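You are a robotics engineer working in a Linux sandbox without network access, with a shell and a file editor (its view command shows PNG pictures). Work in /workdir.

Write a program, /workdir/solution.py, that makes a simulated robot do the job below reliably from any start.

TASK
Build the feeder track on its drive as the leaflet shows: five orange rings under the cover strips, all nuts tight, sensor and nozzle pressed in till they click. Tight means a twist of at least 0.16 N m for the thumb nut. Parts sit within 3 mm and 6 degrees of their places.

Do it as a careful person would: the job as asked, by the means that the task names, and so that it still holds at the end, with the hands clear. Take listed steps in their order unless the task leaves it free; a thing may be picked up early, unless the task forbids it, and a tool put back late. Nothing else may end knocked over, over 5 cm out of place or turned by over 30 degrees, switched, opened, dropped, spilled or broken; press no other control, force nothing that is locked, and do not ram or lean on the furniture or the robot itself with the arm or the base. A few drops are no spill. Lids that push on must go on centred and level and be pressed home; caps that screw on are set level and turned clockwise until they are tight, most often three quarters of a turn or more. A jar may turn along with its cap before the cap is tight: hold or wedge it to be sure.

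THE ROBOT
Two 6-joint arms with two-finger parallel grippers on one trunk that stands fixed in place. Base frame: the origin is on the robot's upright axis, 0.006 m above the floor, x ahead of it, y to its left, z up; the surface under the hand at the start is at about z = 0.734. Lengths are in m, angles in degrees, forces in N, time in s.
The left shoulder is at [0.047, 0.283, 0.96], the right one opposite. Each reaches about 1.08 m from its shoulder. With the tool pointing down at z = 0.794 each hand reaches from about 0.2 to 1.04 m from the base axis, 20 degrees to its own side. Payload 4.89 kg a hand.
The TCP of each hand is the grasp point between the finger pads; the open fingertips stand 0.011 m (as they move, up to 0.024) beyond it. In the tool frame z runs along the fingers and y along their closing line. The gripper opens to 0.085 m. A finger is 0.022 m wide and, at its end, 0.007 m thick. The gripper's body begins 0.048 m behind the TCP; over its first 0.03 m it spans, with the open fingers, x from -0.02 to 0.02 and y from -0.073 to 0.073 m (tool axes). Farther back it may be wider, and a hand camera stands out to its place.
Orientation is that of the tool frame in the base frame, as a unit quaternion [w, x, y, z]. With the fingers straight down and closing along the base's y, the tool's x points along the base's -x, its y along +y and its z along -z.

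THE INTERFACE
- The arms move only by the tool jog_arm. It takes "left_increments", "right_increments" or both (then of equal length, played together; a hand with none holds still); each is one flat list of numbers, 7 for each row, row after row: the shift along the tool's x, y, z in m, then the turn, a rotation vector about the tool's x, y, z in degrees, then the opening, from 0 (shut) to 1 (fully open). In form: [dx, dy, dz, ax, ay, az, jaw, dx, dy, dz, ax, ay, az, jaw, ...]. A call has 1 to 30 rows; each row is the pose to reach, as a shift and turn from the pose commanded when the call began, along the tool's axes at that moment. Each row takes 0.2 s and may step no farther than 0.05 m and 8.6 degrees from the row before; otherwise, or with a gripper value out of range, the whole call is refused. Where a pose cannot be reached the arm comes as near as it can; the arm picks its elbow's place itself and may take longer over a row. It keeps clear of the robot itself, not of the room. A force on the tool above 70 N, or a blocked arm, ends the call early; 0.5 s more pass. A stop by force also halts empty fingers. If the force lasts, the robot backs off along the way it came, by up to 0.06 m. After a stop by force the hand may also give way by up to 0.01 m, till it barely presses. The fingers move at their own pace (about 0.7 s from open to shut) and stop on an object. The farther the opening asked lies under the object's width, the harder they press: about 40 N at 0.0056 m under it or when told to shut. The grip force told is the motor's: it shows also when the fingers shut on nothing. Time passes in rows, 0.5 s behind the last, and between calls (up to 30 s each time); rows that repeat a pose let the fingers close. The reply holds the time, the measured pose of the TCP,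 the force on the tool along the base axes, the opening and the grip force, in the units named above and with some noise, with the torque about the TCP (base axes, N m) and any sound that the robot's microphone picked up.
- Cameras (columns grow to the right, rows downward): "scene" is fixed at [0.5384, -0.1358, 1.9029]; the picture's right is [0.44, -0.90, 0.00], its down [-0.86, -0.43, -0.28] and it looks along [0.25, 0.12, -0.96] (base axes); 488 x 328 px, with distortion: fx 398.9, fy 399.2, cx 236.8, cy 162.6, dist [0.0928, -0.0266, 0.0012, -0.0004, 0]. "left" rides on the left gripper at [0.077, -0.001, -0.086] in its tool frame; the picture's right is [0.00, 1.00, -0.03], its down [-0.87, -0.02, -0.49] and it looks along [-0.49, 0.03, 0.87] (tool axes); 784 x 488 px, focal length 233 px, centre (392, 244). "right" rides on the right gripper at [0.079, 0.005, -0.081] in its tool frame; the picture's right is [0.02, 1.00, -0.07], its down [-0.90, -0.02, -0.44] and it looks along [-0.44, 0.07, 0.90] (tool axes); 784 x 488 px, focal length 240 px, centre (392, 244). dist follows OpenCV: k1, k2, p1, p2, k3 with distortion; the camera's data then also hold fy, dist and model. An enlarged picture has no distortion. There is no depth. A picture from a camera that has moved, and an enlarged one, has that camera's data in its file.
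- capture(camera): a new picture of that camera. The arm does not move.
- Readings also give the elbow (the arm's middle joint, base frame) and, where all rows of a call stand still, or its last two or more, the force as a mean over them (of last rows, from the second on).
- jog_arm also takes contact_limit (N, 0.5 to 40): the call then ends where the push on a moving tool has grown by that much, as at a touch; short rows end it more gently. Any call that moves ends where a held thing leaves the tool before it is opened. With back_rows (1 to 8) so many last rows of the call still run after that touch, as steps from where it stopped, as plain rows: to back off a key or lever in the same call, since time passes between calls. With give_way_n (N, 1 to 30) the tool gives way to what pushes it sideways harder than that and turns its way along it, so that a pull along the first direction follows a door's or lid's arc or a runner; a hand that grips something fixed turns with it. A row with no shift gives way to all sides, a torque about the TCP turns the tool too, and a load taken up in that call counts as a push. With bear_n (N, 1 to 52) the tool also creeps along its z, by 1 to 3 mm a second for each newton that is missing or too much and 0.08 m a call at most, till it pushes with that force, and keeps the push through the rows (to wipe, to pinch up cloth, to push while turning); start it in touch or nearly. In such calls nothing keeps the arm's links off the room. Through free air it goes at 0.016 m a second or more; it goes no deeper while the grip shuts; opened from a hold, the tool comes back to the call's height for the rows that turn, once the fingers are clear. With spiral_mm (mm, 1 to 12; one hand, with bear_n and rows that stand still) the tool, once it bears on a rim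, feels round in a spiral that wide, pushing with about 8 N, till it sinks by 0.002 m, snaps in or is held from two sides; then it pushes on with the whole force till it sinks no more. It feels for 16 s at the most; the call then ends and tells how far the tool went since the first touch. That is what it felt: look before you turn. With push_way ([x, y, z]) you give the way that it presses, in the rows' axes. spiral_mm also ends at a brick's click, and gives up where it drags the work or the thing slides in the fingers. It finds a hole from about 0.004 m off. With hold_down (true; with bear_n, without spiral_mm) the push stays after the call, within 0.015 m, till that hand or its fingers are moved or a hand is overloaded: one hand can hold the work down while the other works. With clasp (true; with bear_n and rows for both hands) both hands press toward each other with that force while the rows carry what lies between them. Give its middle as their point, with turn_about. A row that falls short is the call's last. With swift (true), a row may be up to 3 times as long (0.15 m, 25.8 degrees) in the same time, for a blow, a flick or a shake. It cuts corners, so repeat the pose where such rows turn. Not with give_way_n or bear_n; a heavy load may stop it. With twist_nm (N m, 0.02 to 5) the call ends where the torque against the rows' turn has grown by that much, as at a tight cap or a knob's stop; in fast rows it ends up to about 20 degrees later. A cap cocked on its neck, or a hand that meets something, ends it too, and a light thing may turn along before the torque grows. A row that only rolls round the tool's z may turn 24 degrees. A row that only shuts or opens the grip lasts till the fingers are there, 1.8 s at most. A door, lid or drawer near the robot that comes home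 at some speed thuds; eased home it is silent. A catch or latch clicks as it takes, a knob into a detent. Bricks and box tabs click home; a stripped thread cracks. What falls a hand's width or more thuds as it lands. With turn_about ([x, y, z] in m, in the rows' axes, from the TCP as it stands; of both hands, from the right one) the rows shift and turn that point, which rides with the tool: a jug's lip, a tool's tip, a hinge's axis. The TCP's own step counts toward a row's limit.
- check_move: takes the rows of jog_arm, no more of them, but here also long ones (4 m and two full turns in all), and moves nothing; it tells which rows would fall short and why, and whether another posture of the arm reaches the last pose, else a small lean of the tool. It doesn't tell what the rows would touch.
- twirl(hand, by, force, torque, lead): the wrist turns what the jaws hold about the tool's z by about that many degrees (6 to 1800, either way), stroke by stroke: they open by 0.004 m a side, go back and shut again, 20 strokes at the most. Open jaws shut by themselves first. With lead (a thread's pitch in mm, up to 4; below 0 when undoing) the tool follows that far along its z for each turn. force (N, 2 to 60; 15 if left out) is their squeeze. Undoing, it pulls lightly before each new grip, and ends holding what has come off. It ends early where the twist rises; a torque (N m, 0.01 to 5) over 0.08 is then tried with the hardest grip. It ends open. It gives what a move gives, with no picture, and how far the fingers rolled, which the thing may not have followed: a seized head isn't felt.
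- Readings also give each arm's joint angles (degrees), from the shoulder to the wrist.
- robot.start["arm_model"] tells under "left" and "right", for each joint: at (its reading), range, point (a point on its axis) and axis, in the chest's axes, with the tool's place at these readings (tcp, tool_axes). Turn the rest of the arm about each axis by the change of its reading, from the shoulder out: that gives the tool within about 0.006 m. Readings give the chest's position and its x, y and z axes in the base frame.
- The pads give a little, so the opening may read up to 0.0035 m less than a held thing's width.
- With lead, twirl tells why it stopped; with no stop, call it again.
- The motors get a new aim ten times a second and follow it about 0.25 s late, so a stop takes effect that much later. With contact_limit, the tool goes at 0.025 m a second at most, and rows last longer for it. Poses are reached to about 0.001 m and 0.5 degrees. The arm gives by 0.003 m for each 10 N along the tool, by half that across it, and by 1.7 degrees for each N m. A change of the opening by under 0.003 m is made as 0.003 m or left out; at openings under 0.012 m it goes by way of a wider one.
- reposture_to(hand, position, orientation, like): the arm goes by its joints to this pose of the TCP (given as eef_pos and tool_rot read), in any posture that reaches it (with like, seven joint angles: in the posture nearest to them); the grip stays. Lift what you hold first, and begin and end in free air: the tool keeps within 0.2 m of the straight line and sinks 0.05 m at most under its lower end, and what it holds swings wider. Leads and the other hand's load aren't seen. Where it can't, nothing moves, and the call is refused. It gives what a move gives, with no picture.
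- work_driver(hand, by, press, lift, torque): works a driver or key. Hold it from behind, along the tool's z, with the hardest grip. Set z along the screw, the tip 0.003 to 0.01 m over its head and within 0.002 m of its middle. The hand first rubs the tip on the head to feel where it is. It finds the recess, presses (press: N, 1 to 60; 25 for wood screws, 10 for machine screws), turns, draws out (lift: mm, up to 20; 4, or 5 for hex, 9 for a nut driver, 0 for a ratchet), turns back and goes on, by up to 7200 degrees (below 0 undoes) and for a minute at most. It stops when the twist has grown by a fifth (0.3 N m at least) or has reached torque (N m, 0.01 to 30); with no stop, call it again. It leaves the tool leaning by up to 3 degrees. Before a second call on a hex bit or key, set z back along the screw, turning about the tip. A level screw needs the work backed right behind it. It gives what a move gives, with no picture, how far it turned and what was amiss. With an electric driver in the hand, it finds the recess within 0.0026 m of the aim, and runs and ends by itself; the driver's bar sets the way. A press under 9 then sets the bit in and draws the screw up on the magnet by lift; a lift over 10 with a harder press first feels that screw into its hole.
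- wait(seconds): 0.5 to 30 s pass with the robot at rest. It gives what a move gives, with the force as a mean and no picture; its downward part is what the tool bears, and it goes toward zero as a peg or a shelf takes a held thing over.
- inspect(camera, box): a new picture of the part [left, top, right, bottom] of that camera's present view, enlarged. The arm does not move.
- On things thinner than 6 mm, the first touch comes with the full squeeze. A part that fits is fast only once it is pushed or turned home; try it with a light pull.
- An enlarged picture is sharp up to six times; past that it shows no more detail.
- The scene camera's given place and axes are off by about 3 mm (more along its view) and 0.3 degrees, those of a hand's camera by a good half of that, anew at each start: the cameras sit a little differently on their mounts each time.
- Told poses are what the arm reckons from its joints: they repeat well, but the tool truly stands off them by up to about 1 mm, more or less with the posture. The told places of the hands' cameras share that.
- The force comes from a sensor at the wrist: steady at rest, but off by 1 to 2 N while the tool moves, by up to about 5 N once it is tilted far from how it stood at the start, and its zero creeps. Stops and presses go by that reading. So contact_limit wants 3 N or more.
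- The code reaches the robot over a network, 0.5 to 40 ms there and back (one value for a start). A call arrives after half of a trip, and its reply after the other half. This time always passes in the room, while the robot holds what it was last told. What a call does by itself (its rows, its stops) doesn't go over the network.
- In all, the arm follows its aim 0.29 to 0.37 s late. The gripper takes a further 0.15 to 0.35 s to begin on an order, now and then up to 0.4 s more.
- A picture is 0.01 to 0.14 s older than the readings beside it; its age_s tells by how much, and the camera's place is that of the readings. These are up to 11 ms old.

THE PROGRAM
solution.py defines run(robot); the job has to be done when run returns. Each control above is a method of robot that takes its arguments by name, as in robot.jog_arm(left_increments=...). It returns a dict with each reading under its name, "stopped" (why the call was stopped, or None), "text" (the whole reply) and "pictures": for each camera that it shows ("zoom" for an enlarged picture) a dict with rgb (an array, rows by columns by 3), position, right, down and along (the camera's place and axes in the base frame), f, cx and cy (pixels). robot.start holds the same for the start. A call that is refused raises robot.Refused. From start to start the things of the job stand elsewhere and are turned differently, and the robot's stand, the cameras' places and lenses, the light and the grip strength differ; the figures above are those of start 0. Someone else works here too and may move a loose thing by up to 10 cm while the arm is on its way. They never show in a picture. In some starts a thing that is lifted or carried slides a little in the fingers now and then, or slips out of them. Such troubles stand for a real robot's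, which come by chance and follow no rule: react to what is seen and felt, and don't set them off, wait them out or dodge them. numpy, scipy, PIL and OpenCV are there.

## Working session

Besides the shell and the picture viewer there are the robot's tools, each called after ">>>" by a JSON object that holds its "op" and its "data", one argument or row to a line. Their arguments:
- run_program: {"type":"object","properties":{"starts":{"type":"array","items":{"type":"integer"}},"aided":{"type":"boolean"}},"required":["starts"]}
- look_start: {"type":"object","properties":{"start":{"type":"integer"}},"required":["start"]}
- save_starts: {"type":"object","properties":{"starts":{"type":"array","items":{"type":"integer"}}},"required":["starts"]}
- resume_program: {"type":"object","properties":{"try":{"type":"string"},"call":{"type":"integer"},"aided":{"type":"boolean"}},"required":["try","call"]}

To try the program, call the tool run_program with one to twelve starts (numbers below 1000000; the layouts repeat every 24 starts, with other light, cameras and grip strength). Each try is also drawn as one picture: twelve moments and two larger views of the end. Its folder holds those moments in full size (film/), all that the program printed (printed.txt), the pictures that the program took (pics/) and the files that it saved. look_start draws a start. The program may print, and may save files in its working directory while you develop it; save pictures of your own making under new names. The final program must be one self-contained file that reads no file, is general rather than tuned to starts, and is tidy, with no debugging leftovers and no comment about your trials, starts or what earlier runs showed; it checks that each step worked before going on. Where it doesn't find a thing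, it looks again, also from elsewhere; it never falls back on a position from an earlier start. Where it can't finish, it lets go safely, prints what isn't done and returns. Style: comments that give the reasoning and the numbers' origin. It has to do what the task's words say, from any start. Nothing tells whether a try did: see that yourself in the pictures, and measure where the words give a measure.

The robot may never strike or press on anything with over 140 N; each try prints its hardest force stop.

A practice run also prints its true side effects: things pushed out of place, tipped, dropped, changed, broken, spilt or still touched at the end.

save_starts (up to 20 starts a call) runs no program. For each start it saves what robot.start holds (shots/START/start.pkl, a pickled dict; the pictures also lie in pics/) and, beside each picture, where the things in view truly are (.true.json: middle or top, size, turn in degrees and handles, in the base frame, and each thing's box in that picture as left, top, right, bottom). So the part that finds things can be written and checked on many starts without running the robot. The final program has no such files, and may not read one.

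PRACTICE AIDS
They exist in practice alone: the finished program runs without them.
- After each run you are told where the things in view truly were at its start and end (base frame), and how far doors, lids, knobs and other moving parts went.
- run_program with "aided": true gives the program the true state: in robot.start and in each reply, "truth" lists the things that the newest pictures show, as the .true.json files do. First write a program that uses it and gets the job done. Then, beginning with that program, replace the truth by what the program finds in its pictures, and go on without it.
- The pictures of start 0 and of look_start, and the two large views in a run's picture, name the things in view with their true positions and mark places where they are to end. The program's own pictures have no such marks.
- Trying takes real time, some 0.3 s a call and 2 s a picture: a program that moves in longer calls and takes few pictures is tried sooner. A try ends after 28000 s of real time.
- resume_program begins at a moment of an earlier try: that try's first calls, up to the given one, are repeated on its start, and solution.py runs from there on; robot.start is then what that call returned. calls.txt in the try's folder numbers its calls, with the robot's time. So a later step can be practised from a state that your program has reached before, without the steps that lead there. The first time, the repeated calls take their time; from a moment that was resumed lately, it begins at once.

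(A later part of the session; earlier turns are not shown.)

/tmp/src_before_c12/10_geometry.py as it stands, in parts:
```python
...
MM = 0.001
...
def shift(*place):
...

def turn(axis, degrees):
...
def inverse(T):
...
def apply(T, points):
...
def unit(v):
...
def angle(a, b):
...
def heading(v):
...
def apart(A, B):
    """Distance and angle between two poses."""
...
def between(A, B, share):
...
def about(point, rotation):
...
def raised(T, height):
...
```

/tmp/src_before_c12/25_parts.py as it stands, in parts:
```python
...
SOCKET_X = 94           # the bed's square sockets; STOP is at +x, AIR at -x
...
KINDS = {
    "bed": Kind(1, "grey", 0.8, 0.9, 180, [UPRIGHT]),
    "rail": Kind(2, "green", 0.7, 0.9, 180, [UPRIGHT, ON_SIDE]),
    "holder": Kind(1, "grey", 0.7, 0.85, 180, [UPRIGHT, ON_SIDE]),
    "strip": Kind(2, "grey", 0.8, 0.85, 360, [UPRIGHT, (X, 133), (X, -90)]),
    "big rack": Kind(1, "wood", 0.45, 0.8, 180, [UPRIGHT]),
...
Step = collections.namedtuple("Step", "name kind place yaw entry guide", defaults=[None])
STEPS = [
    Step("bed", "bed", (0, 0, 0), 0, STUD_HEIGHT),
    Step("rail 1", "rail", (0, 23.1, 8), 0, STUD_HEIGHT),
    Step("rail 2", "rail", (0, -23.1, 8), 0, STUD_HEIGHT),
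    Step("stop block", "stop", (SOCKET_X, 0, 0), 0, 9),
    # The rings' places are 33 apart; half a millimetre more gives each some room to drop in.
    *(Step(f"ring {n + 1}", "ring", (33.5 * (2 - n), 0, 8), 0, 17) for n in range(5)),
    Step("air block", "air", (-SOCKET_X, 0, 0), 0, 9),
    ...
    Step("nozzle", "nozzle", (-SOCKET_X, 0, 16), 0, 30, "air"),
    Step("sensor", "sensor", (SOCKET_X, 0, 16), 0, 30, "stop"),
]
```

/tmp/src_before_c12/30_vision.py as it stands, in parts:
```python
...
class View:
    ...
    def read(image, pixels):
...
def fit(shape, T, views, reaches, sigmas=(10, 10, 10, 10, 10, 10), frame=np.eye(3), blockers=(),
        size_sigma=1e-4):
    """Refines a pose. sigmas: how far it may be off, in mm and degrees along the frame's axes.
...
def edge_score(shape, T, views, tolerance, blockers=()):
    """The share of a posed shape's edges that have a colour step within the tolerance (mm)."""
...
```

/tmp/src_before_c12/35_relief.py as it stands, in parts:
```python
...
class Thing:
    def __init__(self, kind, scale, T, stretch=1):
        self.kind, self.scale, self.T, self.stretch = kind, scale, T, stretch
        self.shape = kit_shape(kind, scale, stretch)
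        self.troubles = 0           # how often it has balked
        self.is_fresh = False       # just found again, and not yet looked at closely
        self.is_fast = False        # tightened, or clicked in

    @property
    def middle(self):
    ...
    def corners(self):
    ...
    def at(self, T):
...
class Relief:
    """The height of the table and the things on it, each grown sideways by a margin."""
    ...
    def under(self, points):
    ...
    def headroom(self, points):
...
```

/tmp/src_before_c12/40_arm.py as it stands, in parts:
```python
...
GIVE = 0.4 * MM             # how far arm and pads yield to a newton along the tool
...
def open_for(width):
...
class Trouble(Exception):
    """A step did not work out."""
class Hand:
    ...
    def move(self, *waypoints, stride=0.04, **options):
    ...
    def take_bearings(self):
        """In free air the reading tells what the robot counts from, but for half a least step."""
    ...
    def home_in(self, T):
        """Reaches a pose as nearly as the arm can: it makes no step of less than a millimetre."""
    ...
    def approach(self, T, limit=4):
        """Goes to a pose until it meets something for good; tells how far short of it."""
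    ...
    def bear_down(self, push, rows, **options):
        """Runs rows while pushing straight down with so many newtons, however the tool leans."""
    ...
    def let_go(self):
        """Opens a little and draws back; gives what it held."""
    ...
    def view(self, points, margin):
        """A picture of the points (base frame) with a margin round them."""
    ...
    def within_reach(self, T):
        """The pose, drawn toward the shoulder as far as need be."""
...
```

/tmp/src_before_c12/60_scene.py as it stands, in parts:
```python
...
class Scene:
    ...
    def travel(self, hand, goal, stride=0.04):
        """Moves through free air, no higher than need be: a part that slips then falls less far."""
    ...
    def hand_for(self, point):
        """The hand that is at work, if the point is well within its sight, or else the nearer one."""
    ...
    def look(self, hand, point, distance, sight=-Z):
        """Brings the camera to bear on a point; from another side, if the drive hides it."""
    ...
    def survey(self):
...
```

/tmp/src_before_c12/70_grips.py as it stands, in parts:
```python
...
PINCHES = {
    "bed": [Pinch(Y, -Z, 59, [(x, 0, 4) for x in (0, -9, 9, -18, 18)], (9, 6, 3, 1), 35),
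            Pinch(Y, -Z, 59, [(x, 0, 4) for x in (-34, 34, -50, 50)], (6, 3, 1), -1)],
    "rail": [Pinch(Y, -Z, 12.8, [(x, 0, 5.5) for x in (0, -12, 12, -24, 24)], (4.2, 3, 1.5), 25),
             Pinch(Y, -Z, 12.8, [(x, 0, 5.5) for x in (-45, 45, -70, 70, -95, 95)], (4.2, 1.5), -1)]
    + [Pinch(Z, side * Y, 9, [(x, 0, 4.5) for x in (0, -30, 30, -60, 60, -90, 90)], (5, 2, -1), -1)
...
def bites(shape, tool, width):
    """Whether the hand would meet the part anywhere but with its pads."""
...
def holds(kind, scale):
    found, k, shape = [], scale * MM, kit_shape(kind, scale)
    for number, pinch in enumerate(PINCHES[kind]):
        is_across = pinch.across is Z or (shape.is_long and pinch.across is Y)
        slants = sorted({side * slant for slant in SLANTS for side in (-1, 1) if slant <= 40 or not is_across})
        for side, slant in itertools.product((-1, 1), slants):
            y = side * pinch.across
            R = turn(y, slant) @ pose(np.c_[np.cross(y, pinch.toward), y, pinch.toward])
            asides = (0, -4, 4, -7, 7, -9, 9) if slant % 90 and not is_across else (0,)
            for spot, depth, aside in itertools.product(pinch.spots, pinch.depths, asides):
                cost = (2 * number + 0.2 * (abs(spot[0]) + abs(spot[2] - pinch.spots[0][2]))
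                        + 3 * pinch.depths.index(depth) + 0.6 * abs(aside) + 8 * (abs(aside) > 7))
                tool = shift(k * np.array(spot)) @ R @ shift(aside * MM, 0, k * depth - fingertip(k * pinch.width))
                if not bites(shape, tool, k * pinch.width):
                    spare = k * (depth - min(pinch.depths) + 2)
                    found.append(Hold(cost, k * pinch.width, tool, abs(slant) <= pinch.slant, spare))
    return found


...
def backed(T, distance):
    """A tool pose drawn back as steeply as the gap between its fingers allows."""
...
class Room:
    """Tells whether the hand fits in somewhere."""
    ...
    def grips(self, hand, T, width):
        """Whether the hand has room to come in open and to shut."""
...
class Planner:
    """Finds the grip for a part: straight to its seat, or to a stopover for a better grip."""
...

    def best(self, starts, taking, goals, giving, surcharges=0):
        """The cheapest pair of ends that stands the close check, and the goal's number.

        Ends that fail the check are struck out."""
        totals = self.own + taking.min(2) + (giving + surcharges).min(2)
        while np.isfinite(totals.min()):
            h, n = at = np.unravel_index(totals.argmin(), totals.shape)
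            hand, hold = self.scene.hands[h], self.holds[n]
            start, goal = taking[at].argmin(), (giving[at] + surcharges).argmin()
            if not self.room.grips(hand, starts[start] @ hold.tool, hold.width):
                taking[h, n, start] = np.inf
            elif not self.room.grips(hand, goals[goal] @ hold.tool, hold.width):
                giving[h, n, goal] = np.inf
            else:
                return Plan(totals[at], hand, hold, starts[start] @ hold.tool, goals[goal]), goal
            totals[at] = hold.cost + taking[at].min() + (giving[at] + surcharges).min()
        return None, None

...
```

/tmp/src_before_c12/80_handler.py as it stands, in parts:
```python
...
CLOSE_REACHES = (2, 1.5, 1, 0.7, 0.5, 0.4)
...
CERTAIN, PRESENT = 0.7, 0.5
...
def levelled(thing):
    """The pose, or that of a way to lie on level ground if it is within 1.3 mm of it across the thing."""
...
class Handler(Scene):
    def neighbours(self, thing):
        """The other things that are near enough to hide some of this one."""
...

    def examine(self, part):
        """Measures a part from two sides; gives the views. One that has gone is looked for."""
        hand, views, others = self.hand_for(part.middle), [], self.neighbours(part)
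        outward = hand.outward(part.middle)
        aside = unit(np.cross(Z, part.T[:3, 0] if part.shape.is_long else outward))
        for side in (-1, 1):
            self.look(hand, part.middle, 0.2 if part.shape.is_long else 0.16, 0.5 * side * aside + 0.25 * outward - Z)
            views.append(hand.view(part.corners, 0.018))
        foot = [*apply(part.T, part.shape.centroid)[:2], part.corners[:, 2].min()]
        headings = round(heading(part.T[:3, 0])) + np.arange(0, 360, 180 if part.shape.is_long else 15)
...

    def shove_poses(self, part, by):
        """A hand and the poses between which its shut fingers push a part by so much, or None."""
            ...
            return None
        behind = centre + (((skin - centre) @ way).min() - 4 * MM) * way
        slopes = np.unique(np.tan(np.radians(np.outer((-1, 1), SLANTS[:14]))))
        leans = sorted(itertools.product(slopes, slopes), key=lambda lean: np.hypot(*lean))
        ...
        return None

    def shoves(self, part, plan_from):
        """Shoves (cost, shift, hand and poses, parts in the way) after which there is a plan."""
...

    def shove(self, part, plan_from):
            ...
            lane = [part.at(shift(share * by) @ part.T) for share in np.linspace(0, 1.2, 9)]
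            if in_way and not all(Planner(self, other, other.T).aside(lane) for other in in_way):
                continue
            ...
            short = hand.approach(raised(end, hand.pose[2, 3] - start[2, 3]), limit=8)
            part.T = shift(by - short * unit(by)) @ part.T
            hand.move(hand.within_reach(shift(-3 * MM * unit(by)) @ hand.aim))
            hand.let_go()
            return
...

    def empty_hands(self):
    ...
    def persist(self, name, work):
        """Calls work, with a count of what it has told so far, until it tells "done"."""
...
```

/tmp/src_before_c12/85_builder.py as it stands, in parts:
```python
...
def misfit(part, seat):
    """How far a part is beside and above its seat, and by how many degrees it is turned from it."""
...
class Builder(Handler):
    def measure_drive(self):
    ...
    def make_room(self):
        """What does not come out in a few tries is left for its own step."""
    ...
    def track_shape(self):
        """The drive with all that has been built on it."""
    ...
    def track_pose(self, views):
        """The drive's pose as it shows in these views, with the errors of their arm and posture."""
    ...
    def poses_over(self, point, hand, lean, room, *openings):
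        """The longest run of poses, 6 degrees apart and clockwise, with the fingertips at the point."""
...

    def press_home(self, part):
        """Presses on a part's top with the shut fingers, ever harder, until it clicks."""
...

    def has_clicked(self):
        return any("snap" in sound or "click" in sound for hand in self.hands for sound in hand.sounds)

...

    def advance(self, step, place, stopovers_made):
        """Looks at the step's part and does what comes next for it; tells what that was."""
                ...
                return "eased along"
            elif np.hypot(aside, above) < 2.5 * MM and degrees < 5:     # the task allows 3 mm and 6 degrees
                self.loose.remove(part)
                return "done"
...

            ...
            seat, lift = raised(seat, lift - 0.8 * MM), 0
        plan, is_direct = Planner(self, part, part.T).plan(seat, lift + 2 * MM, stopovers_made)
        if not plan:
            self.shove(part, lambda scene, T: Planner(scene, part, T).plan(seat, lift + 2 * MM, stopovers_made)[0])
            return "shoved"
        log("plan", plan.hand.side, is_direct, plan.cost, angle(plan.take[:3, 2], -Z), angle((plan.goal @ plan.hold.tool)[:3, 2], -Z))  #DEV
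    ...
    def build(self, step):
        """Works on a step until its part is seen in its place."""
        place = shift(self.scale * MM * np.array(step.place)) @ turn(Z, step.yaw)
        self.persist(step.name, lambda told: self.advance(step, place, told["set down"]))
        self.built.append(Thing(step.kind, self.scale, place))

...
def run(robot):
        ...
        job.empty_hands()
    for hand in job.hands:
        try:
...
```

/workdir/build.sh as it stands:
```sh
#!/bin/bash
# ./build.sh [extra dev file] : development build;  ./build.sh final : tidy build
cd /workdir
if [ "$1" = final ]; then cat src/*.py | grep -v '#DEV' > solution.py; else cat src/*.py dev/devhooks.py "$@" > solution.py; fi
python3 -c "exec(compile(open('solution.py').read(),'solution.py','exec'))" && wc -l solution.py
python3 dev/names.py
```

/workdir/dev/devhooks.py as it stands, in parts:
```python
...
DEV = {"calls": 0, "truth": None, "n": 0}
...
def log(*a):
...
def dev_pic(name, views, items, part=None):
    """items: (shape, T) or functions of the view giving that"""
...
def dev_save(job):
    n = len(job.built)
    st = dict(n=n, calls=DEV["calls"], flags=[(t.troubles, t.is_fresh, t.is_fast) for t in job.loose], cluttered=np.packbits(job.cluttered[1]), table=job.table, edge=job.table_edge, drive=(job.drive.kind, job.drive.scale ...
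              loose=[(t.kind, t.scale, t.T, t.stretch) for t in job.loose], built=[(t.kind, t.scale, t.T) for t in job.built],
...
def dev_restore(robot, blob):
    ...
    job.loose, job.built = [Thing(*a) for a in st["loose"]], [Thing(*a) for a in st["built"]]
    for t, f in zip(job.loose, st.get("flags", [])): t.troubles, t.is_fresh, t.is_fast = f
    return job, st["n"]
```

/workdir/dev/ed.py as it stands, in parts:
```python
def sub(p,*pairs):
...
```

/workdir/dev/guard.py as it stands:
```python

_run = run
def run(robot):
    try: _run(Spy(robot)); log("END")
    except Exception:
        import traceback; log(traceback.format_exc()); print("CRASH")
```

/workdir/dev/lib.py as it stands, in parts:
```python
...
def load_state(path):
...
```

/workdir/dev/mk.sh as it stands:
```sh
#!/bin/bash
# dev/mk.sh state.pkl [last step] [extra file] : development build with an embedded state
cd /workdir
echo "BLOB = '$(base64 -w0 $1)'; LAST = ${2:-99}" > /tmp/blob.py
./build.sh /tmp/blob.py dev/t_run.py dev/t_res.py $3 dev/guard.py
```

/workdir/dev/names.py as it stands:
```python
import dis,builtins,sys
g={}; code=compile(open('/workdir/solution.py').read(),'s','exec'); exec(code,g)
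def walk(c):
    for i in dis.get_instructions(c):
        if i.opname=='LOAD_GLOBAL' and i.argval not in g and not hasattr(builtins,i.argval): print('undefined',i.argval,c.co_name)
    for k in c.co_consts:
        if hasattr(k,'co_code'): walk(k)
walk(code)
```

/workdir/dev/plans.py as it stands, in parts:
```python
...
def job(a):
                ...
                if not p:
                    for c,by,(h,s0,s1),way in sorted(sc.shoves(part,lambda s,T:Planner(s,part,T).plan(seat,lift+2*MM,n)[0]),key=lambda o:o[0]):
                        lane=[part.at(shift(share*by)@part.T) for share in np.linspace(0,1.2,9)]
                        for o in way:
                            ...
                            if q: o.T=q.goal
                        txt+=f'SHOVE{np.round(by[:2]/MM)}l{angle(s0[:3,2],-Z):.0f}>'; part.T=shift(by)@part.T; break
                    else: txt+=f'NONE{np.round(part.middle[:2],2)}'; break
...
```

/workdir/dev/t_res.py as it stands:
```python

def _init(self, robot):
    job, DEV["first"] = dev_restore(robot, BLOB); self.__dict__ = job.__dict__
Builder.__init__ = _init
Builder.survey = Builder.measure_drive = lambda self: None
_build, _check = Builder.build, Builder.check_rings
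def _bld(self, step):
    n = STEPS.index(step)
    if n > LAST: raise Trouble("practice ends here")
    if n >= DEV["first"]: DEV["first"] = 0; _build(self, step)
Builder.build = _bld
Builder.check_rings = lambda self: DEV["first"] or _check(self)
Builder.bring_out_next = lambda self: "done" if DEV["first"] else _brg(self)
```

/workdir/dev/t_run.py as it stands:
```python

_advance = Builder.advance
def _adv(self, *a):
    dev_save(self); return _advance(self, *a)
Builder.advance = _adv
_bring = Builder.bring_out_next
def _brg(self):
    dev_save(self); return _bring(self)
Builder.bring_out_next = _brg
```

```bash
cd /workdir; cat dev/ed.py; python3 - <<'E'
exec(open('/workdir/dev/ed.py').read())
sub('src/25_parts.py',
("""    # The rings' places are 33 apart; half a millimetre more gives each some room to drop in.
    *(Step(f"ring {n + 1}", "ring", (33.5 * (2 - n), 0, 8), 0, 17) for n in range(5)),""",
"""    # The rings' places are 66, 33, ... -66. Spread a little, each has more room to drop in.
    *(Step(f"ring {n + 1}", "ring", (67 - 33.3 * n, 0, 8), 0, 17) for n in range(5)),"""),
("""    Step("sensor", "sensor", (SOCKET_X, 0, 16), 0, 30, "stop"),
]""","""    Step("sensor", "sensor", (SOCKET_X, 0, 16), 0, 30, "stop"),
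]
COVERED_BY = {"bed": "rail", "rail": "strip", "ring": "strip", "strip": "nut", "stop": "sensor", "air": "nozzle"}"""))
sub('src/35_relief.py',
("""        self.is_fast = False        # tightened, or clicked in
""","""        self.is_fast = False        # tightened, or clicked in
        self.step = None            # the step that built it in
"""))
sub('src/70_grips.py',
("""    def best(self, starts, taking, goals, giving, surcharges=0):""",
"""    def works(self, hand, hold, T):
        \"\"\"Whether the open hand gets to this hold, past the other things and past the part itself.\"\"\"
        way_in = (inverse(T) @ backed(T @ hold.tool, mm * MM) for mm in (2, 4, 7, 11, 16))
        return (self.room.grips(hand, T @ hold.tool, hold.width)
                and not any(bites(self.part.shape, tool, open_for(hold.width) - 2 * MM) for tool in way_in))

    def best(self, starts, taking, goals, giving, surcharges=0):"""),
("if not self.room.grips(hand, starts[start] @ hold.tool, hold.width):","if not self.works(hand, hold, starts[start]):"),
("elif not self.room.grips(hand, goals[goal] @ hold.tool, hold.width):","elif not self.works(hand, hold, goals[goal]):"))
sub('src/80_handler.py',
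(("    def shove_poses(self, part, by):","        slopes = np.unique"),
'''    def shove_poses(self, part, spot, goal):
        """A hand and the poses between which its shut fingers push a part into this pose, or None.

        They push toward a spot, which is given in the part's frame."""
        room, crowded, centre = Room(self, part), Room(self), apply(part.T, spot)
        if any(room.fine.headroom(apply(between(part.T, goal, share), part.shape.skin)) < -4 * MM
               for share in np.linspace(0.15, 1, 18)):
            return None
        by = apply(goal, spot) - centre
        way, skin = unit(by), apply(part.T, part.shape.skin)
        skin = skin[abs((skin - centre) @ np.cross(Z, way)) < 0.013]
        behind = centre + (((skin - centre) @ way).min() - 4 * MM) * way
'''),
(("    def shoves(self, part, plan_from):","            if in_way and not all"),
'''    def shove_goals(self, part):
        """What a shove can do: its price, the spot to push toward and the pose that the part ends in."""
        is_round, centroid = not KINDS[part.kind].period, part.shape.centroid
        stands_round = is_round and abs(part.T[2, 2]) > 0.95
        axis = part.T[:3, 2 if is_round and not stands_round else abs(part.T[2, :3]).argmin()]
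        for degrees, distance in itertools.product(range(0, 360, 45 if stands_round else 90), (0.02, 0.05, 0.09)):
            by = distance * turn(Z, heading(axis) + degrees)[:3, 0]
            lengthwise = part.shape.is_long * abs(by @ axis)     # which may tip it off its rack
            yield 50 * distance + 500 * lengthwise, centroid, shift(by) @ part.T
        if part.shape.is_long:
            # Pushed aside near one end, a bar with even friction swings round a point of its other half.
            for end, degrees in itertools.product((-X, X) * part.shape.size, (-15, 15, -30, 30, -45, 45)):
                pivot = apply(part.T, centroid - 0.23 * end)
                yield 8 + 0.2 * abs(degrees), centroid + 0.42 * end, about(pivot, turn(Z, degrees)) @ part.T
        else:   # close behind the drive, the hand has room only along it
            for distance in (-0.07, 0.07, -0.14, 0.14, -0.21, 0.21):
                yield 50 * abs(distance), centroid, shift(distance * self.drive.T[:3, 0]) @ part.T

    def shoves(self, part, plan_from):
        """Shoves (cost, the part's new pose, hand and poses, parts in the way) after which there is a plan."""
        for price, spot, goal in self.shove_goals(part):
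            scene = copy.copy(self)
            lane = Relief(self.table, [part.at(between(part.T, goal, share)) for share in np.linspace(0.2, 1, 9)], 0.013)
            in_way = [other for other in self.loose if other.kind in PINCHES and other is not part
                      and lane.under(apply(other.T, other.shape.skin)).max() > self.table + MM]
            scene.loose = [thing for thing in self.loose if thing not in in_way]
            stays_on_table = apply(inverse(self.table_edge), part.at(goal).middle)[1] > 0.03
            poses = stays_on_table and scene.shove_poses(part, spot, goal)
            plan = poses and plan_from(scene, goal)
            if plan:
                yield price + plan.cost + 10 * len(in_way), goal, poses, in_way

    def shove(self, part, plan_from):
        """Pushes a part that no grip gets at to where one does, or first takes another out of its way."""
        for _, goal, (hand, start, end), in_way in sorted(self.shoves(part, plan_from), key=lambda shove: shove[0]):
            log("shove", part.kind, (goal - part.T)[:3, 3], apart(goal, part.T)[1], angle(start[:3, 2], -Z), [t.kind for t in in_way])  #DEV
            lane = [part.at(between(part.T, goal, share)) for share in np.linspace(0, 1.2, 9)]
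'''),
("""            part.T = shift(by - short * unit(by)) @ part.T
            hand.move(hand.within_reach(shift(-3 * MM * unit(by)) @ hand.aim))
""","""            part.T = between(goal, part.T, short / apart(start, end)[0])
            hand.move(hand.within_reach(shift(3 * MM * unit((start - end)[:3, 3])) @ hand.aim))
"""))
sub('src/85_builder.py',
(("    def press_home(self, part):","    def has_clicked"),
'''    def touch(self, part, point):
        """Sets the shut fingertips of a hand on a point of a part; gives the hand."""
        room, hands = Room(self, part), sorted(self.hands, key=lambda hand: hand not in self.busy)
        for lean, hand in itertools.product(range(0, 31, 2), hands):
            poses = self.poses_over(point, hand, lean, room, 0)
            if poses:
                break
        else:
            raise Trouble("no hand can press on the part")
        touch = poses[len(poses) // 2]
        hand.jaw = 0
        self.travel(hand, hand.within_reach(raised(touch, 0.015)))
        hand.home_in(hand.within_reach(raised(touch, 0.005)))
        hand.approach(raised(touch, -0.012))
        log("touch", (hand.pose - touch)[:3, 3] * 1000, lean)  #DEV
        return hand

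    def press_flat(self, ring, seat):
        """Presses on the high rim of a ring that rests on its neighbour, and works it to and fro."""
        hand = self.touch(ring, ring.corners[ring.corners[:, 2].argmax()])
        hand.bear_down(8, [shift(mm * MM * seat[:3, 0]) @ hand.aim for mm in (0, 0, 0, -2, -2, 0, 2, 2, 0, 0)])
        log("flat", (hand.pose - seat)[2, 3] / MM, hand.force)  #DEV
        hand.let_go()
        ring.T = seat

    def press_home(self, part):
        """Presses on a part's top with the shut fingers, ever harder, until it clicks."""
        hand = self.touch(part, apply(part.T, Z * part.shape.high[2]))
        for push in (12, 20, 28, 36, 44, 52):       # such fits take 5 to 45 N
            hand.bear_down(push, [hand.aim] * 6)
            log("press", push, hand.force)  #DEV
            if self.has_clicked():
                break
        hand.move(hand.within_reach(raised(hand.aim, GIVE * push + 0.01)))
        hand.take_bearings()
        if not self.has_clicked():
            raise Trouble("the part does not click in")

'''),
("    def advance(self, step, place, stopovers_made):","    def advance(self, step, place, told):"),
("""            elif np.hypot(aside, above) < 2.5 * MM and degrees < 5:     # the task allows 3 mm and 6 degrees
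""","""            elif step.kind == "ring" and aside < 3 * MM and above < 6 * MM and degrees >= 5 and told["pressed flat"] < 2:
                self.press_flat(part, seat)
                return "pressed flat"
            elif aside < 2.2 * MM and abs(above) < 2 * MM and degrees < 5:  # the task allows 3 mm and 6 degrees
"""),
("""        plan, is_direct = Planner(self, part, part.T).plan(seat, lift + 2 * MM, stopovers_made)
        if not plan:
            self.shove(part, lambda scene, T: Planner(scene, part, T).plan(seat, lift + 2 * MM, stopovers_made)[0])
""","""        plan, is_direct = Planner(self, part, part.T).plan(seat, lift + 2 * MM, told["set down"])
        if not plan:
            self.shove(part, lambda scene, T: Planner(scene, part, T).plan(seat, lift + 2 * MM, told["set down"])[0])
"""),
(("        self.persist(step.name, lambda told: self.advance","    for hand in job.hands:"),
'''        self.persist(step.name, lambda told: self.advance(step, place, told))
        self.built.append(Thing(step.kind, self.scale, place))
        self.built[-1].step = step

    def doubtful_parts(self):
        """Of the parts of earlier steps that lie uncovered, those that a look does not show in their places."""
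        bare = [part for part in self.built[:-1] if not any(
            other.kind == COVERED_BY.get(part.kind) and other.T[1, 3] * part.T[1, 3] >= 0 for other in self.built)]
        if not bare:
            return []
        views = self.views_of(Thing("whole track", self.scale, self.drive.T), 0)
        track, doubtful = self.track_pose(views), []
        for part in bare:
            seat, others = track @ part.T, [other.at(track @ other.T) for other in self.built if other is not part]
            found = fit(part.shape, seat, views, CLOSE_REACHES, (2, 2, 2, 3, 3, 3), blockers=others)
            score = edge_score(part.shape, found, views, 0.5, others) / KINDS[part.kind].likeness
            aside, above, degrees = misfit(part.at(found), seat)
            log("  check", part.step.name, score, aside / MM, above / MM, degrees)  #DEV
            if score < CERTAIN or np.hypot(aside, above) > 1.5 * MM or degrees > 3:
                doubtful.append(part)
        dev_pic("check", views, [(self.track_shape(), track)])  #DEV
        return doubtful

    def check_track(self):
        """Goes back to the steps whose parts may have been shifted since, before they get covered."""
        for part in self.doubtful_parts():
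            self.built.remove(part)
            part.T, part.is_fast = self.drive.T @ part.T, part.kind not in COVERED_BY
            self.loose.append(part)
            self.build(part.step)


def run(robot):
    job = Builder(robot)
    try:
        job.survey()
        job.measure_drive()
        job.make_room()
        for step in STEPS:
            job.build(step)
            job.check_track()
        print("The feeder track is built.")
    except (Trouble, robot.Refused) as trouble:
        done = [part.step for part in job.built]
        print(f"Given up, as {trouble}. Not done:", ", ".join(step.name for step in STEPS if step not in done))
        job.empty_hands()
'''))
sub('src/80_handler.py',
(("    def examine(self, part):","        foot = [*apply"),
'''    def views_of(self, thing, margin):
        """Close pictures of a thing from two sides."""
        hand, views = self.hand_for(thing.middle), []
        outward = hand.outward(thing.middle)
        aside = unit(np.cross(Z, thing.T[:3, 0] if thing.shape.is_long else outward))
        for side in (-1, 1):
            self.look(hand, thing.middle, 0.2 if thing.shape.is_long else 0.16, 0.5 * side * aside + 0.25 * outward - Z)
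            views.append(hand.view(thing.corners, margin))
        return views

    def examine(self, part):
        """Measures a part; gives the views. One that has gone is looked for."""
        views, others = self.views_of(part, 0.018), self.neighbours(part)
'''))
sub('dev/devhooks.py',
("""    for t, f in zip(job.loose, st.get("flags", []))""","""    for t in job.built: t.step = min((s for s in STEPS if s.kind == t.kind), key=lambda s: np.linalg.norm(np.array(s.place) * MM - t.T[:3, 3]))
    for t, f in zip(job.loose, st.get("flags", []))"""),
("""    n = len(job.built)
""","""    n = min([k for k, s in enumerate(STEPS) if s not in [t.step for t in job.built]] + [len(STEPS)])
"""),
("""    return job, st["n"]""","""    return job, len(job.built)"""))
open('dev/t_res.py','w').write('''
def _init(self, robot):
    job, DEV["first"] = dev_restore(robot, BLOB); self.__dict__ = job.__dict__
Builder.__init__ = _init
Builder.survey = Builder.measure_drive = lambda self: None
_build, _check = Builder.build, Builder.check_track
def _bld(self, step):
    if STEPS.index(step) > LAST: raise Trouble("practice ends here")
    DEV["skip"] = step in [t.step for t in self.built]
    if not DEV["skip"]: _build(self, step)
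Builder.build = _bld
Builder.check_track = lambda self: DEV["skip"] or _check(self)
Builder.bring_out_next = lambda self: "done" if DEV["first"] else _brg(self)
''')
sub('dev/plans.py',
("for c,by,(h,s0,s1),way in","for c,goal,(h,s0,s1),way in"),
("part.at(shift(share*by)@part.T)","part.at(between(part.T,goal,share))"),
("txt+=f'SHOVE{np.round(by[:2]/MM)}l{angle(s0[:3,2],-Z):.0f}>'; part.T=shift(by)@part.T; break","txt+=f'SHOVE{np.round((goal-part.T)[:2,3]/MM)}t{apart(goal,part.T)[1]:.0f}l{angle(s0[:3,2],-Z):.0f}>'; part.T=goal; break"))
E
grep -n "def between" -A5 src/10_geometry.py; ./build.sh dev/t_run.py dev/guard.py; timeout 550 python3 dev/plans.py runs/039_start76/state_0106.pkl runs/039_start76/state_0064.pkl $(ls runs/039_start80/state_00*.pkl | head -1) 32
```

```text
def sub(p,*pairs):
    s=open('/workdir/'+p).read()
    for a,b in pairs:
        if isinstance(a,tuple): i=s.index(a[0]); a=s[i:s.index(a[1],i) if a[1] else None]
        assert s.count(a)==1,(p,a,s.count(a)); s=s.replace(a,b)
    open('/workdir/'+p,'w').write(s)
79:def between(A, B, share):
80-    T = A @ rotation_by(share * rotation_vector(inverse(A) @ B))
81-    T[:3, 3] = A[:3, 3] + share * (B[:3, 3] - A[:3, 3])
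82-    return T
83-
84-
2530 solution.py
runs/039_start76/state_0106.pkl: bed:NONE[1.09 0.44] rai:r rai:l sto:r rin:r rin:r rin:r rin:r rin:r air:r9/9 str:r str:l7/0 nut:r nut:r nut:r nut:r noz:r53/40 sen:r54/40 38s
runs/039_start76/state_0064.pkl: bed:(move rail [0.63 0.17 0.74])(move rail [0.94 0.11 0.74])SHOVE[-90.  -4.]t0l20>l rai:l3/3 rai:l sto:r rin:r rin:r rin:r rin:r rin:r air:r9/9 str:r str:l7/0 nut:r nut:r nut:r nut:r noz:r53/40 sen:r54/40 35s
runs/039_start80/state_0064.pkl: bed:l rai:l rai:l sto:r20/20 rin:l rin:l rin:l rin:l9/9 rin:r>l air:l9/9 str:l13/53>Tl str:l nut:l nut:l nut:l nut:l9/9 noz:l39/55 sen:l>l49/45 33s
32: bed:l rai:l rai:l sto:r20/20 rin:l rin:l rin:l rin:l9/9 rin:r>l air:l9/9 str:l13/53>Tl str:- nut:l nut:l nut:l nut:l9/9 noz:l39/55 sen:l>l49/45 34s
```

```bash
cd /workdir; cat > /tmp/d1.py <<'E'
exec(open('/workdir/dev/lib.py').read())
sc=load_state('runs/039_start76/state_0106.pkl')
part=[t for t in sc.loose if t.kind=='bed'][0]; part.T=levelled(part); part.T=raised(part.T,sc.table-part.corners[:,2].min())
print(part.middle, heading(part.T[:3,0]), sc.scale)
st=STEPS[0]; k=sc.scale*MM; seat=sc.drive.T@shift(k*np.array(st.place)); lift=k*st.entry
for price,spot,goal in sc.shove_goals(part):
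    room=Room(sc,part)
    blocked=any(room.fine.headroom(apply(between(part.T, goal, share), part.shape.skin)) < -4 * MM for share in np.linspace(0.15, 1, 18))
    p=sc.shove_poses(part,spot,goal)
    pl=None if blocked else Planner(sc,part,goal).plan(seat,lift+2*MM,0)[0]
    print(round(price), np.round(apply(part.T,spot)[:2],3), np.round(goal[:2,3],3), round(heading(goal[:3,0])), 'blocked' if blocked else '', p and round(angle(p[1][:3,2],-Z)), pl and round(pl.cost))
E
python3 /tmp/d1.py
```

```text
[1.0855 0.4444 0.7421] 116.35029067242343 1.0644
11 [1.086 0.444] [1.068 0.436] 116  42 None
28 [1.086 0.444] [1.041 0.422] 116 blocked None None
50 [1.086 0.444] [1.005 0.404] 116 blocked None None
1 [1.086 0.444] [1.094 0.426] 116  15 None
3 [1.086 0.444] [1.108 0.4  ] 116  17 None
5 [1.086 0.444] [1.125 0.364] 116  22 None
11 [1.086 0.444] [1.103 0.453] 116  22 None
28 [1.086 0.444] [1.13  0.467] 116  31 None
50 [1.086 0.444] [1.166 0.484] 116  52 None
1 [1.086 0.444] [1.077 0.462] 116  None None
3 [1.086 0.444] [1.063 0.489] 116  None None
5 [1.086 0.444] [1.046 0.525] 116  None None
11 [1.131 0.352] [1.072 0.44 ] 101  None None
11 [1.131 0.352] [1.098 0.453] 131  53 None
14 [1.131 0.352] [1.057 0.439] 86 blocked None None
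14 [1.131 0.352] [1.107 0.464] 146  None None
17 [1.131 0.352] [1.043 0.442] 71 blocked None None
17 [1.131 0.352] [1.114 0.477] 161  None None
11 [1.04  0.536] [1.099 0.449] 101  16 None
11 [1.04  0.536] [1.073 0.436] 131  29 None
14 [1.04  0.536] [1.114 0.45 ] 86  30 None
14 [1.04  0.536] [1.064 0.425] 146  27 None
17 [1.04  0.536] [1.128 0.447] 71  45 None
17 [1.04  0.536] [1.057 0.412] 161 blocked None None
```

```bash
cd /workdir; python3 - <<'E'
exec(open('/workdir/dev/ed.py').read())
sub('src/70_grips.py',
("""            asides = (0, -4, 4, -7, 7, -9, 9) if slant % 90 and not is_across else (0,)
""","""            # Slanted pads may hold the spot with a corner, which keeps that corner off the table.
            asides = (0, -4, 4, -7, 7, -9, 9) if slant % 90 and not is_across else (0,)
            asides += (7 * np.sign(slant),) * (is_across and pinch.across is Y and abs(slant) >= 20)
"""))
sub('src/80_handler.py',
("""        axis = part.T[:3, 2 if is_round and not stands_round else abs(part.T[2, :3]).argmin()]
""","""        axis = part.T[:3, 2 if is_round and not stands_round else int(abs(part.T[2, 0]) > 0.7)]
"""))
E
./build.sh dev/t_run.py dev/guard.py; python3 /tmp/d1.py | tail -12;  timeout 550 python3 dev/plans.py runs/039_start76/state_0106.pkl runs/039_start76/state_0064.pkl $(ls runs/039_start23/state_00*.pkl | head -1) 27 28 35 17 $(ls runs/03[67]_start16/state_00*.pkl | head -1); cat /tmp/before.txt | grep "^27\|^28\|^35\|^17"
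```

```text
2532 solution.py
11 [1.131 0.352] [1.072 0.44 ] 101  None None
11 [1.131 0.352] [1.098 0.453] 131  53 None
14 [1.131 0.352] [1.057 0.439] 86 blocked None None
14 [1.131 0.352] [1.107 0.464] 146  None 81
17 [1.131 0.352] [1.043 0.442] 71 blocked None None
17 [1.131 0.352] [1.114 0.477] 161  None 56
11 [1.04  0.536] [1.099 0.449] 101  16 None
11 [1.04  0.536] [1.073 0.436] 131  29 56
14 [1.04  0.536] [1.114 0.45 ] 86  30 None
14 [1.04  0.536] [1.064 0.425] 146  27 39
17 [1.04  0.536] [1.128 0.447] 71  45 None
17 [1.04  0.536] [1.057 0.412] 161 blocked None None
27: bed:(move rail [0.81 0.09 0.76])(move rail [0.88 0.26 0.75])SHOVE[-89.  10.]l30>r25/25 rai:r rai:l>r sto:r rin:r rin:r rin:r rin:r rin:r air:r str:r3/3 str:r nut:r12/12 nut:r nut:r nut:r noz:r>r53/40 sen:r51/35 22s
28: bed:~l9/0 rai:l rai:l sto:r rin:r rin:r rin:r rin:r rin:r air:r6/6 str:r str:l6/0 nut:r nut:r nut:r nut:r noz:r53/40 sen:r54/40 16s
35: bed:~l20/20 rai:l13/12 rai:l sto:r6/6 rin:r rin:r rin:r rin:r rin:r air:r6/6 str:l10/9 str:l nut:r nut:r6/6 nut:r nut:r16/16 noz:r15/12>r53/40 sen:r49/45 19smultiprocessing.pool.RemoteTraceback: 
"""
Traceback (most recent call last):
  File "/workdir/dev/plans.py", line 12, in job
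    p,d=Planner(sc,part,part.T).plan(seat,lift+2*MM,n)
        ~~~~~~~^^^^^^^^^^^^^^^^
  File "/workdir/src/70_grips.py", line 149, in __init__
    self.holds = holds(part.kind, part.scale)
                 ~~~~~^^^^^^^^^^^^^^^^^^^^^^^
  File "/workdir/src/70_grips.py", line 68, in holds
    asides += (7 * np.sign(slant),) * (is_across and pinch.across is Y and abs(slant) >= 20)
              ~~~~~~~~~~~~~~~~~~~~~~^~~~~~~~~~~~~~~~~~~~~~~~~~~~~~~~~~~~~~~~~~~~~~~~~~~~~~~~
TypeError: can't multiply sequence by non-int of type 'numpy.bool'
"""

The above exception was the direct cause of the following exception:

Traceback (most recent call last):
  File "/workdir/dev/plans.py", line 33, in <module>
    for l in pmap(job,sys.argv[1:]): print(l,flush=True)
             ~~~~^^^^^^^^^^^^^^^^^^
  File "<string>", line 55, in pmap
TypeError: can't multiply sequence by non-int of type 'numpy.bool'
```

```bash
cd /workdir; python3 - <<'E'
exec(open('/workdir/dev/ed.py').read())
sub('src/70_grips.py',
("""            asides += (7 * np.sign(slant),) * (is_across and pinch.across is Y and abs(slant) >= 20)
""","""            if is_across and pinch.across is Y and abs(slant) >= 20:
                asides = (0, 7 * np.sign(slant))
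"""))
E
./build.sh dev/t_run.py dev/guard.py; timeout 550 python3 dev/plans.py runs/039_start76/state_0106.pkl runs/039_start76/state_0064.pkl $(ls runs/039_start23/state_00*.pkl | head -1) 27 28 35 17 $(ls runs/03[67]_start16/state_00*.pkl | head -1)
```

```text
2533 solution.py
runs/039_start76/state_0106.pkl: bed:SHOVE[-22. -19.]t30l27>l25/25 rai:r rai:l sto:r rin:r rin:r rin:r rin:r rin:r air:r9/9 str:r str:l7/0 nut:r nut:r nut:r nut:r noz:r53/40 sen:r54/40 39s
runs/039_start76/state_0064.pkl: bed:(move rail [0.63 0.17 0.74])(move rail [0.94 0.11 0.74])SHOVE[-90.  -4.]t0l20>l rai:l3/3 rai:l sto:r rin:r rin:r rin:r rin:r rin:r air:r9/9 str:r str:l7/0 nut:r nut:r nut:r nut:r noz:r53/40 sen:r54/40 34s
runs/039_start23/state_0063.pkl: bed:(move rail [0.7  0.02 0.74])(move rail [0.87 0.37 0.74])SHOVE[-86.  28.]t0l35>l3/3 rai:r rai:l sto:r rin:r rin:r rin:r rin:r rin:r air:r str:r12/9 str:l nut:r nut:r nut:r nut:r noz:r38/55 sen:r4/4>r54/40 41s
27: bed:(move rail [0.81 0.09 0.76])(move rail [0.88 0.26 0.75])SHOVE[-89.  10.]t0l30>r25/25 rai:r rai:l>r sto:r rin:r rin:r rin:r rin:r rin:r air:r str:r3/3 str:r nut:r12/12 nut:r nut:r nut:r noz:r>r53/40 sen:r51/35 55s
28: bed:~l9/0 rai:l rai:l sto:r rin:r rin:r rin:r rin:r rin:r air:r6/6 str:r str:l6/0 nut:r nut:r nut:r nut:r noz:r53/40 sen:r54/40 19s
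35: bed:~l20/20 rai:l13/12 rai:l sto:r6/6 rin:r rin:r rin:r rin:r rin:r air:r6/6 str:l10/9 str:l nut:r nut:r6/6 nut:r nut:r16/16 noz:r5/2>r53/40 sen:r49/45 23s
17: bed:(move rail [ 0.73 -0.17  0.75])(move rail [ 0.64 -0.43  0.75])SHOVE[-78. -45.]t0l33>l4/3>r3/3 rai:r rai:r sto:~r20/20 rin:r rin:r rin:r rin:r rin:r3/0 air:r str:r str:r4/0 nut:r nut:r nut:r nut:r noz:r>r53/40 sen:r49/45 61s
runs/036_start16/state_0057.pkl: bed:- rai:- rai:- sto:- rin:- rin:- rin:- rin:- rin:- air:- str:- str:- nut:- nut:- nut:- nut:- noz:r35/52>r53/40 sen:- 8s
```

```bash
cd /workdir; python3 - <<'E'
exec(open('/workdir/dev/ed.py').read())
sub('src/85_builder.py',
("""        views = self.views_of(Thing("whole track", self.scale, self.drive.T), 0)
""","""        try:
            views = self.views_of(Thing("whole track", self.scale, self.drive.T), 0)
        except (Trouble, self.robot.Refused):
            return bare
"""))
E
dev/mk.sh runs/039_start23/state_0409.pkl 11
```

```text
2550 solution.py
```

>>> {"op": "resume_program", "data": {
  "try": "039_start23",
  "call": 409
}}

```text
start 23: the program ran to its end; ended at 926 s after 88 calls; force stops 0; side effects: none; picture: runs/040_start23/film.png
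truly, at the start (base frame, m): track bed middle [1.031, 0.167, 0.756], turned 72.0 degrees; guide rail middle [0.962, 0.192, 0.757], turned 71.0 degrees; cover strip middle [0.822, 0.164, 0.756], turned 73.0 degrees; guide rail middle [0.895, 0.213, 0.757], turned 76.0 degrees; cover strip middle [0.734, 0.195, 0.748], turned -88.0 degrees; stop block middle [0.721, -0.209, 0.754], turned -119.0 degrees; air block middle [0.542, -0.403, 0.754], turned -72.0 degrees; trial ring middle [0.729, -0.273, 0.757], turned 41.0 degrees; trial ring middle [0.724, -0.325, 0.757], turned 80.0 degrees; trial ring middle [0.718, -0.377, 0.757], turned 158.0 degrees; trial ring middle [0.703, -0.425, 0.757], turned 85.0 degrees; trial ring middle [0.698, -0.48, 0.757], turned -23.0 degrees; queue sensor middle [0.89, -0.234, 0.747], turned 167.0 degrees; blast nozzle middle [0.935, -0.378, 0.746], turned -117.0 degrees; thumb nut middle [0.658, -0.115, 0.747], turned -4.0 degrees; thumb nut middle [0.867, -0.596, 0.747], turned 67.0 degrees
truly, at the end (base frame, m): track bed middle [0.817, -0.092, 0.821], turned 78.0 degrees; guide rail middle [0.84, -0.097, 0.829], turned -102.0 degrees; cover strip middle [0.839, -0.096, 0.843], turned 78.0 degrees; guide rail middle [0.795, -0.087, 0.829], turned -102.0 degrees; cover strip middle [0.797, -0.088, 0.843], turned -102.0 degrees; stop block middle [0.797, -0.184, 0.832], turned -102.0 degrees; air block middle [0.837, 0.0, 0.832], turned 77.0 degrees; trial ring middle [0.803, -0.158, 0.828], turned 33.0 degrees; trial ring middle [0.81, -0.126, 0.828], turned 72.0 degrees; trial ring middle [0.818, -0.094, 0.828], turned 149.0 degrees; trial ring middle [0.824, -0.063, 0.828], turned 77.0 degrees; trial ring middle [0.831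, -0.028, 0.828], turned -30.0 degrees; queue sensor middle [0.89, -0.234, 0.747], turned 167.0 degrees; blast nozzle middle [0.935, -0.378, 0.746], turned -117.0 degrees; thumb nut middle [0.658, -0.115, 0.747], turned -4.0 degrees; thumb nut middle [0.867, -0.596, 0.747], turned 67.0 degrees
Given up, as practice ends here. Not done: thumb nut 1, thumb nut 2, thumb nut 3, thumb nut 4, nozzle, sensor
```

```bash
cd /workdir; dev/lg 040_start23 0 999 | cut -c1-150 | grep -v "down\|load\|hover\|gripped"; dev/mk.sh runs/039_start76/state_0106.pkl 2
```

```text
409  === step 8 ring 5
413  examine ring [0.7099, 0.7099, 0.8422] [-0.4 -1.9 4.6] tilt 12.0
413  misfit 0.5965 3.9921 11.9993
417  touch [0.3175 0.6981 -0.5377] 0
418  flat 31.2176 [-2.3 -0.6 8.9]
419  === step 8 ring 5
423  examine ring [0.8672] [-0.4 -0.5 0.7] tilt 0.5
423  misfit 0.6695 0.4404 0.0
427  check rail 1 0.8753 0.1802 -0.0144 0.5566
427  check rail 2 0.8582 0.1645 -0.0106 1.0352
427  check stop block 0.8306 0.1339 0.1869 1.9263
427  check air block 0.9497 0.4549 -0.089 0.4189
427  check ring 1 0.9713 0.2004 0.2303 0.8618
427  check ring 2 0.9904 0.1556 0.2089 0.4772
427  check ring 3 0.9092 0.8978 0.0281 2.1728
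427  check ring 4 0.7003 0.8334 -0.4068 1.5446
427  === step 10 cover strip 1
432  examine strip [0.8697] [-0.4 0.2 -5.9] tilt 6.2
432  plan right True 9.0221 12.2102 6.0017
445  track 0.6784 [0.03 -0.23 0.5 ][-0. 0. 0.1]
454  lowered 0.3406 [0.45 0.22] [-1. -0.4 2.1]
456  === step 10 cover strip 1
460  examine strip [0.8513] [-0. 0.2 0.4] tilt 0.9
460  misfit 0.6452 0.1508 0.079
464  check rail 2 0.889 0.4513 0.3289 1.4335
464  check stop block 1.0182 0.7244 0.6818 1.0232
464  check air block 0.9094 0.5523 -0.2007 0.1426
464  === step 11 cover strip 2
468  examine strip [0.8748] [0.3 -0.3 3.2] tilt 0.5
468  plan left True 1.6399 0.0 0.0024
479  track 0.7525 [-0.13 -0.23 0.62][0. -0. -0.16]
484  lowered -0.3865 [0.04 -0.27] [0.1 -1.4 4.6]
486  === step 11 cover strip 2
490  examine strip [0.8786] [-0.1 -0. -0.6] tilt 0.4
490  misfit 0.3738 -0.0259 0.0954
494  check stop block 1.0683 0.4738 0.1375 0.4431
494  check air block 1.0688 0.5985 -0.0535 0.3408
494  check cover strip 1 0.9668 0.5481 -0.0524 1.2026
497  END
2550 solution.py
```

>>> {"op": "resume_program", "data": {
  "try": "039_start76",
  "call": 106
}}

```text
start 76: the program ran to its end; ended at 497 s after 105 calls; force stops 0; side effects: none; picture: runs/041_start76/film.png
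truly, at the start (base frame, m): track bed middle [1.008, 0.333, 0.754], turned 93.0 degrees; guide rail middle [0.946, 0.292, 0.755], turned 99.0 degrees; cover strip middle [0.68, 0.098, 0.746], turned 81.0 degrees; guide rail middle [0.9, 0.298, 0.755], turned 102.0 degrees; cover strip middle [0.743, 0.295, 0.754], turned 166.0 degrees; stop block middle [0.655, -0.369, 0.753], turned -103.0 degrees; air block middle [0.932, -0.107, 0.753], turned 124.0 degrees; trial ring middle [0.772, -0.278, 0.754], turned 92.0 degrees; trial ring middle [0.768, -0.333, 0.754], turned 92.0 degrees; trial ring middle [0.778, -0.38, 0.754], turned 85.0 degrees; trial ring middle [0.763, -0.424, 0.754], turned 91.0 degrees; trial ring middle [0.782, -0.476, 0.754], turned 82.0 degrees; queue sensor middle [0.607, -0.516, 0.745], turned -139.0 degrees; blast nozzle middle [0.597, -0.365, 0.745], turned 117.0 degrees; thumb nut middle [0.647, -0.232, 0.746], turned -98.0 degrees; thumb nut middle [0.73, 0.071, 0.746], turned -17.0 degrees
truly, at the end (base frame, m): track bed middle [0.806, -0.057, 0.824], turned 87.0 degrees; guide rail middle [0.83, -0.057, 0.833], turned 87.0 degrees; cover strip middle [0.68, 0.098, 0.746], turned 81.0 degrees; guide rail middle [0.781, -0.056, 0.833], turned -93.0 degrees; cover strip middle [0.743, 0.295, 0.754], turned 166.0 degrees; stop block middle [0.655, -0.369, 0.753], turned -103.0 degrees; air block middle [0.932, -0.107, 0.753], turned 124.0 degrees; trial ring middle [0.772, -0.278, 0.754], turned 92.0 degrees; trial ring middle [0.768, -0.333, 0.754], turned 92.0 degrees; trial ring middle [0.778, -0.38, 0.754], turned 85.0 degrees; trial ring middle [0.763, -0.424, 0.754], turned 91.0 degrees; trial ring middle [0.782, -0.476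, 0.754], turned 82.0 degrees; queue sensor middle [0.607, -0.516, 0.745], turned -139.0 degrees; blast nozzle middle [0.597, -0.365, 0.745], turned 117.0 degrees; thumb nut middle [0.647, -0.232, 0.746], turned -98.0 degrees; thumb nut middle [0.73, 0.071, 0.746], turned -17.0 degrees
Given up, as practice ends here. Not done: stop block, ring 1, ring 2, ring 3, ring 4, ring 5, air block, cover strip 1, cover strip 2, thumb nut 1, thumb nut 2, thumb nut 3, thumb nut 4, nozzle, sensor
```

```bash
cd /workdir; dev/lg 041_start76 0 175 | cut -c1-150 | grep -v " down"; ./build.sh dev/t_run.py dev/guard.py
```

```text
106  === step 0 bed
106  === step 0 bed
111  examine bed [0.9127] [-0.2 0.6 -0.5] tilt 0.2
111  shove bed [-0.0218 -0.0192 0. ] 30.0 27.1337 []
117  === step 0 bed
122  examine bed [0.9096] [5.5 -3.8 -0.3] tilt 0.1
122  plan left True 40.793 25.0 24.9931
124  hover 0.932
129  gripped 0.0007 0.0627 0.0628 [-2.4 -1.8 1.3] [0.5 0.27 -0.77][0.1 0.09 -0.08]
134  track 0.6038 [0.38 -0.19 -0.55][0. -0. 0.01]
136  load SLID 0.597 0.3051 [0.98 -0.02 2.33] [0.1 3.4 -0. ]
140  lowered 0.1049 [0.2 0.46] [0.2 -1.2 -0.1]
142  === step 0 bed
146  examine bed [0.8976] [-0.2 -1.2 -0. ] tilt 0.2
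146  misfit 1.2901 -1.207 0.1703
146  === step 1 rail 1
150  examine rail [0.9243] [-0. -0.4 -0.8] tilt 0.4
150  plan right True 0.0019 0.0 0.0074
151  ARRIVAL [0.003, 0.2292]
153  hover 0.8855
156  gripped 0.0003 0.0137 0.0136 [0.1 0.6 0.4] [0.12 -0.12 0.04][0. 0.16 0.09]
161  track 0.6284 [-0.18 0.19 -0.25][0. 0. 0.07]
163  load 0.8394 0.8394 [0.51 0.02 0.5 ] [0. 0.2 0. ]
170  lowered 0.921 [0.02 -0.04] [0. 0.3 1.8]
172  === step 1 rail 1
2536 solution.py
```

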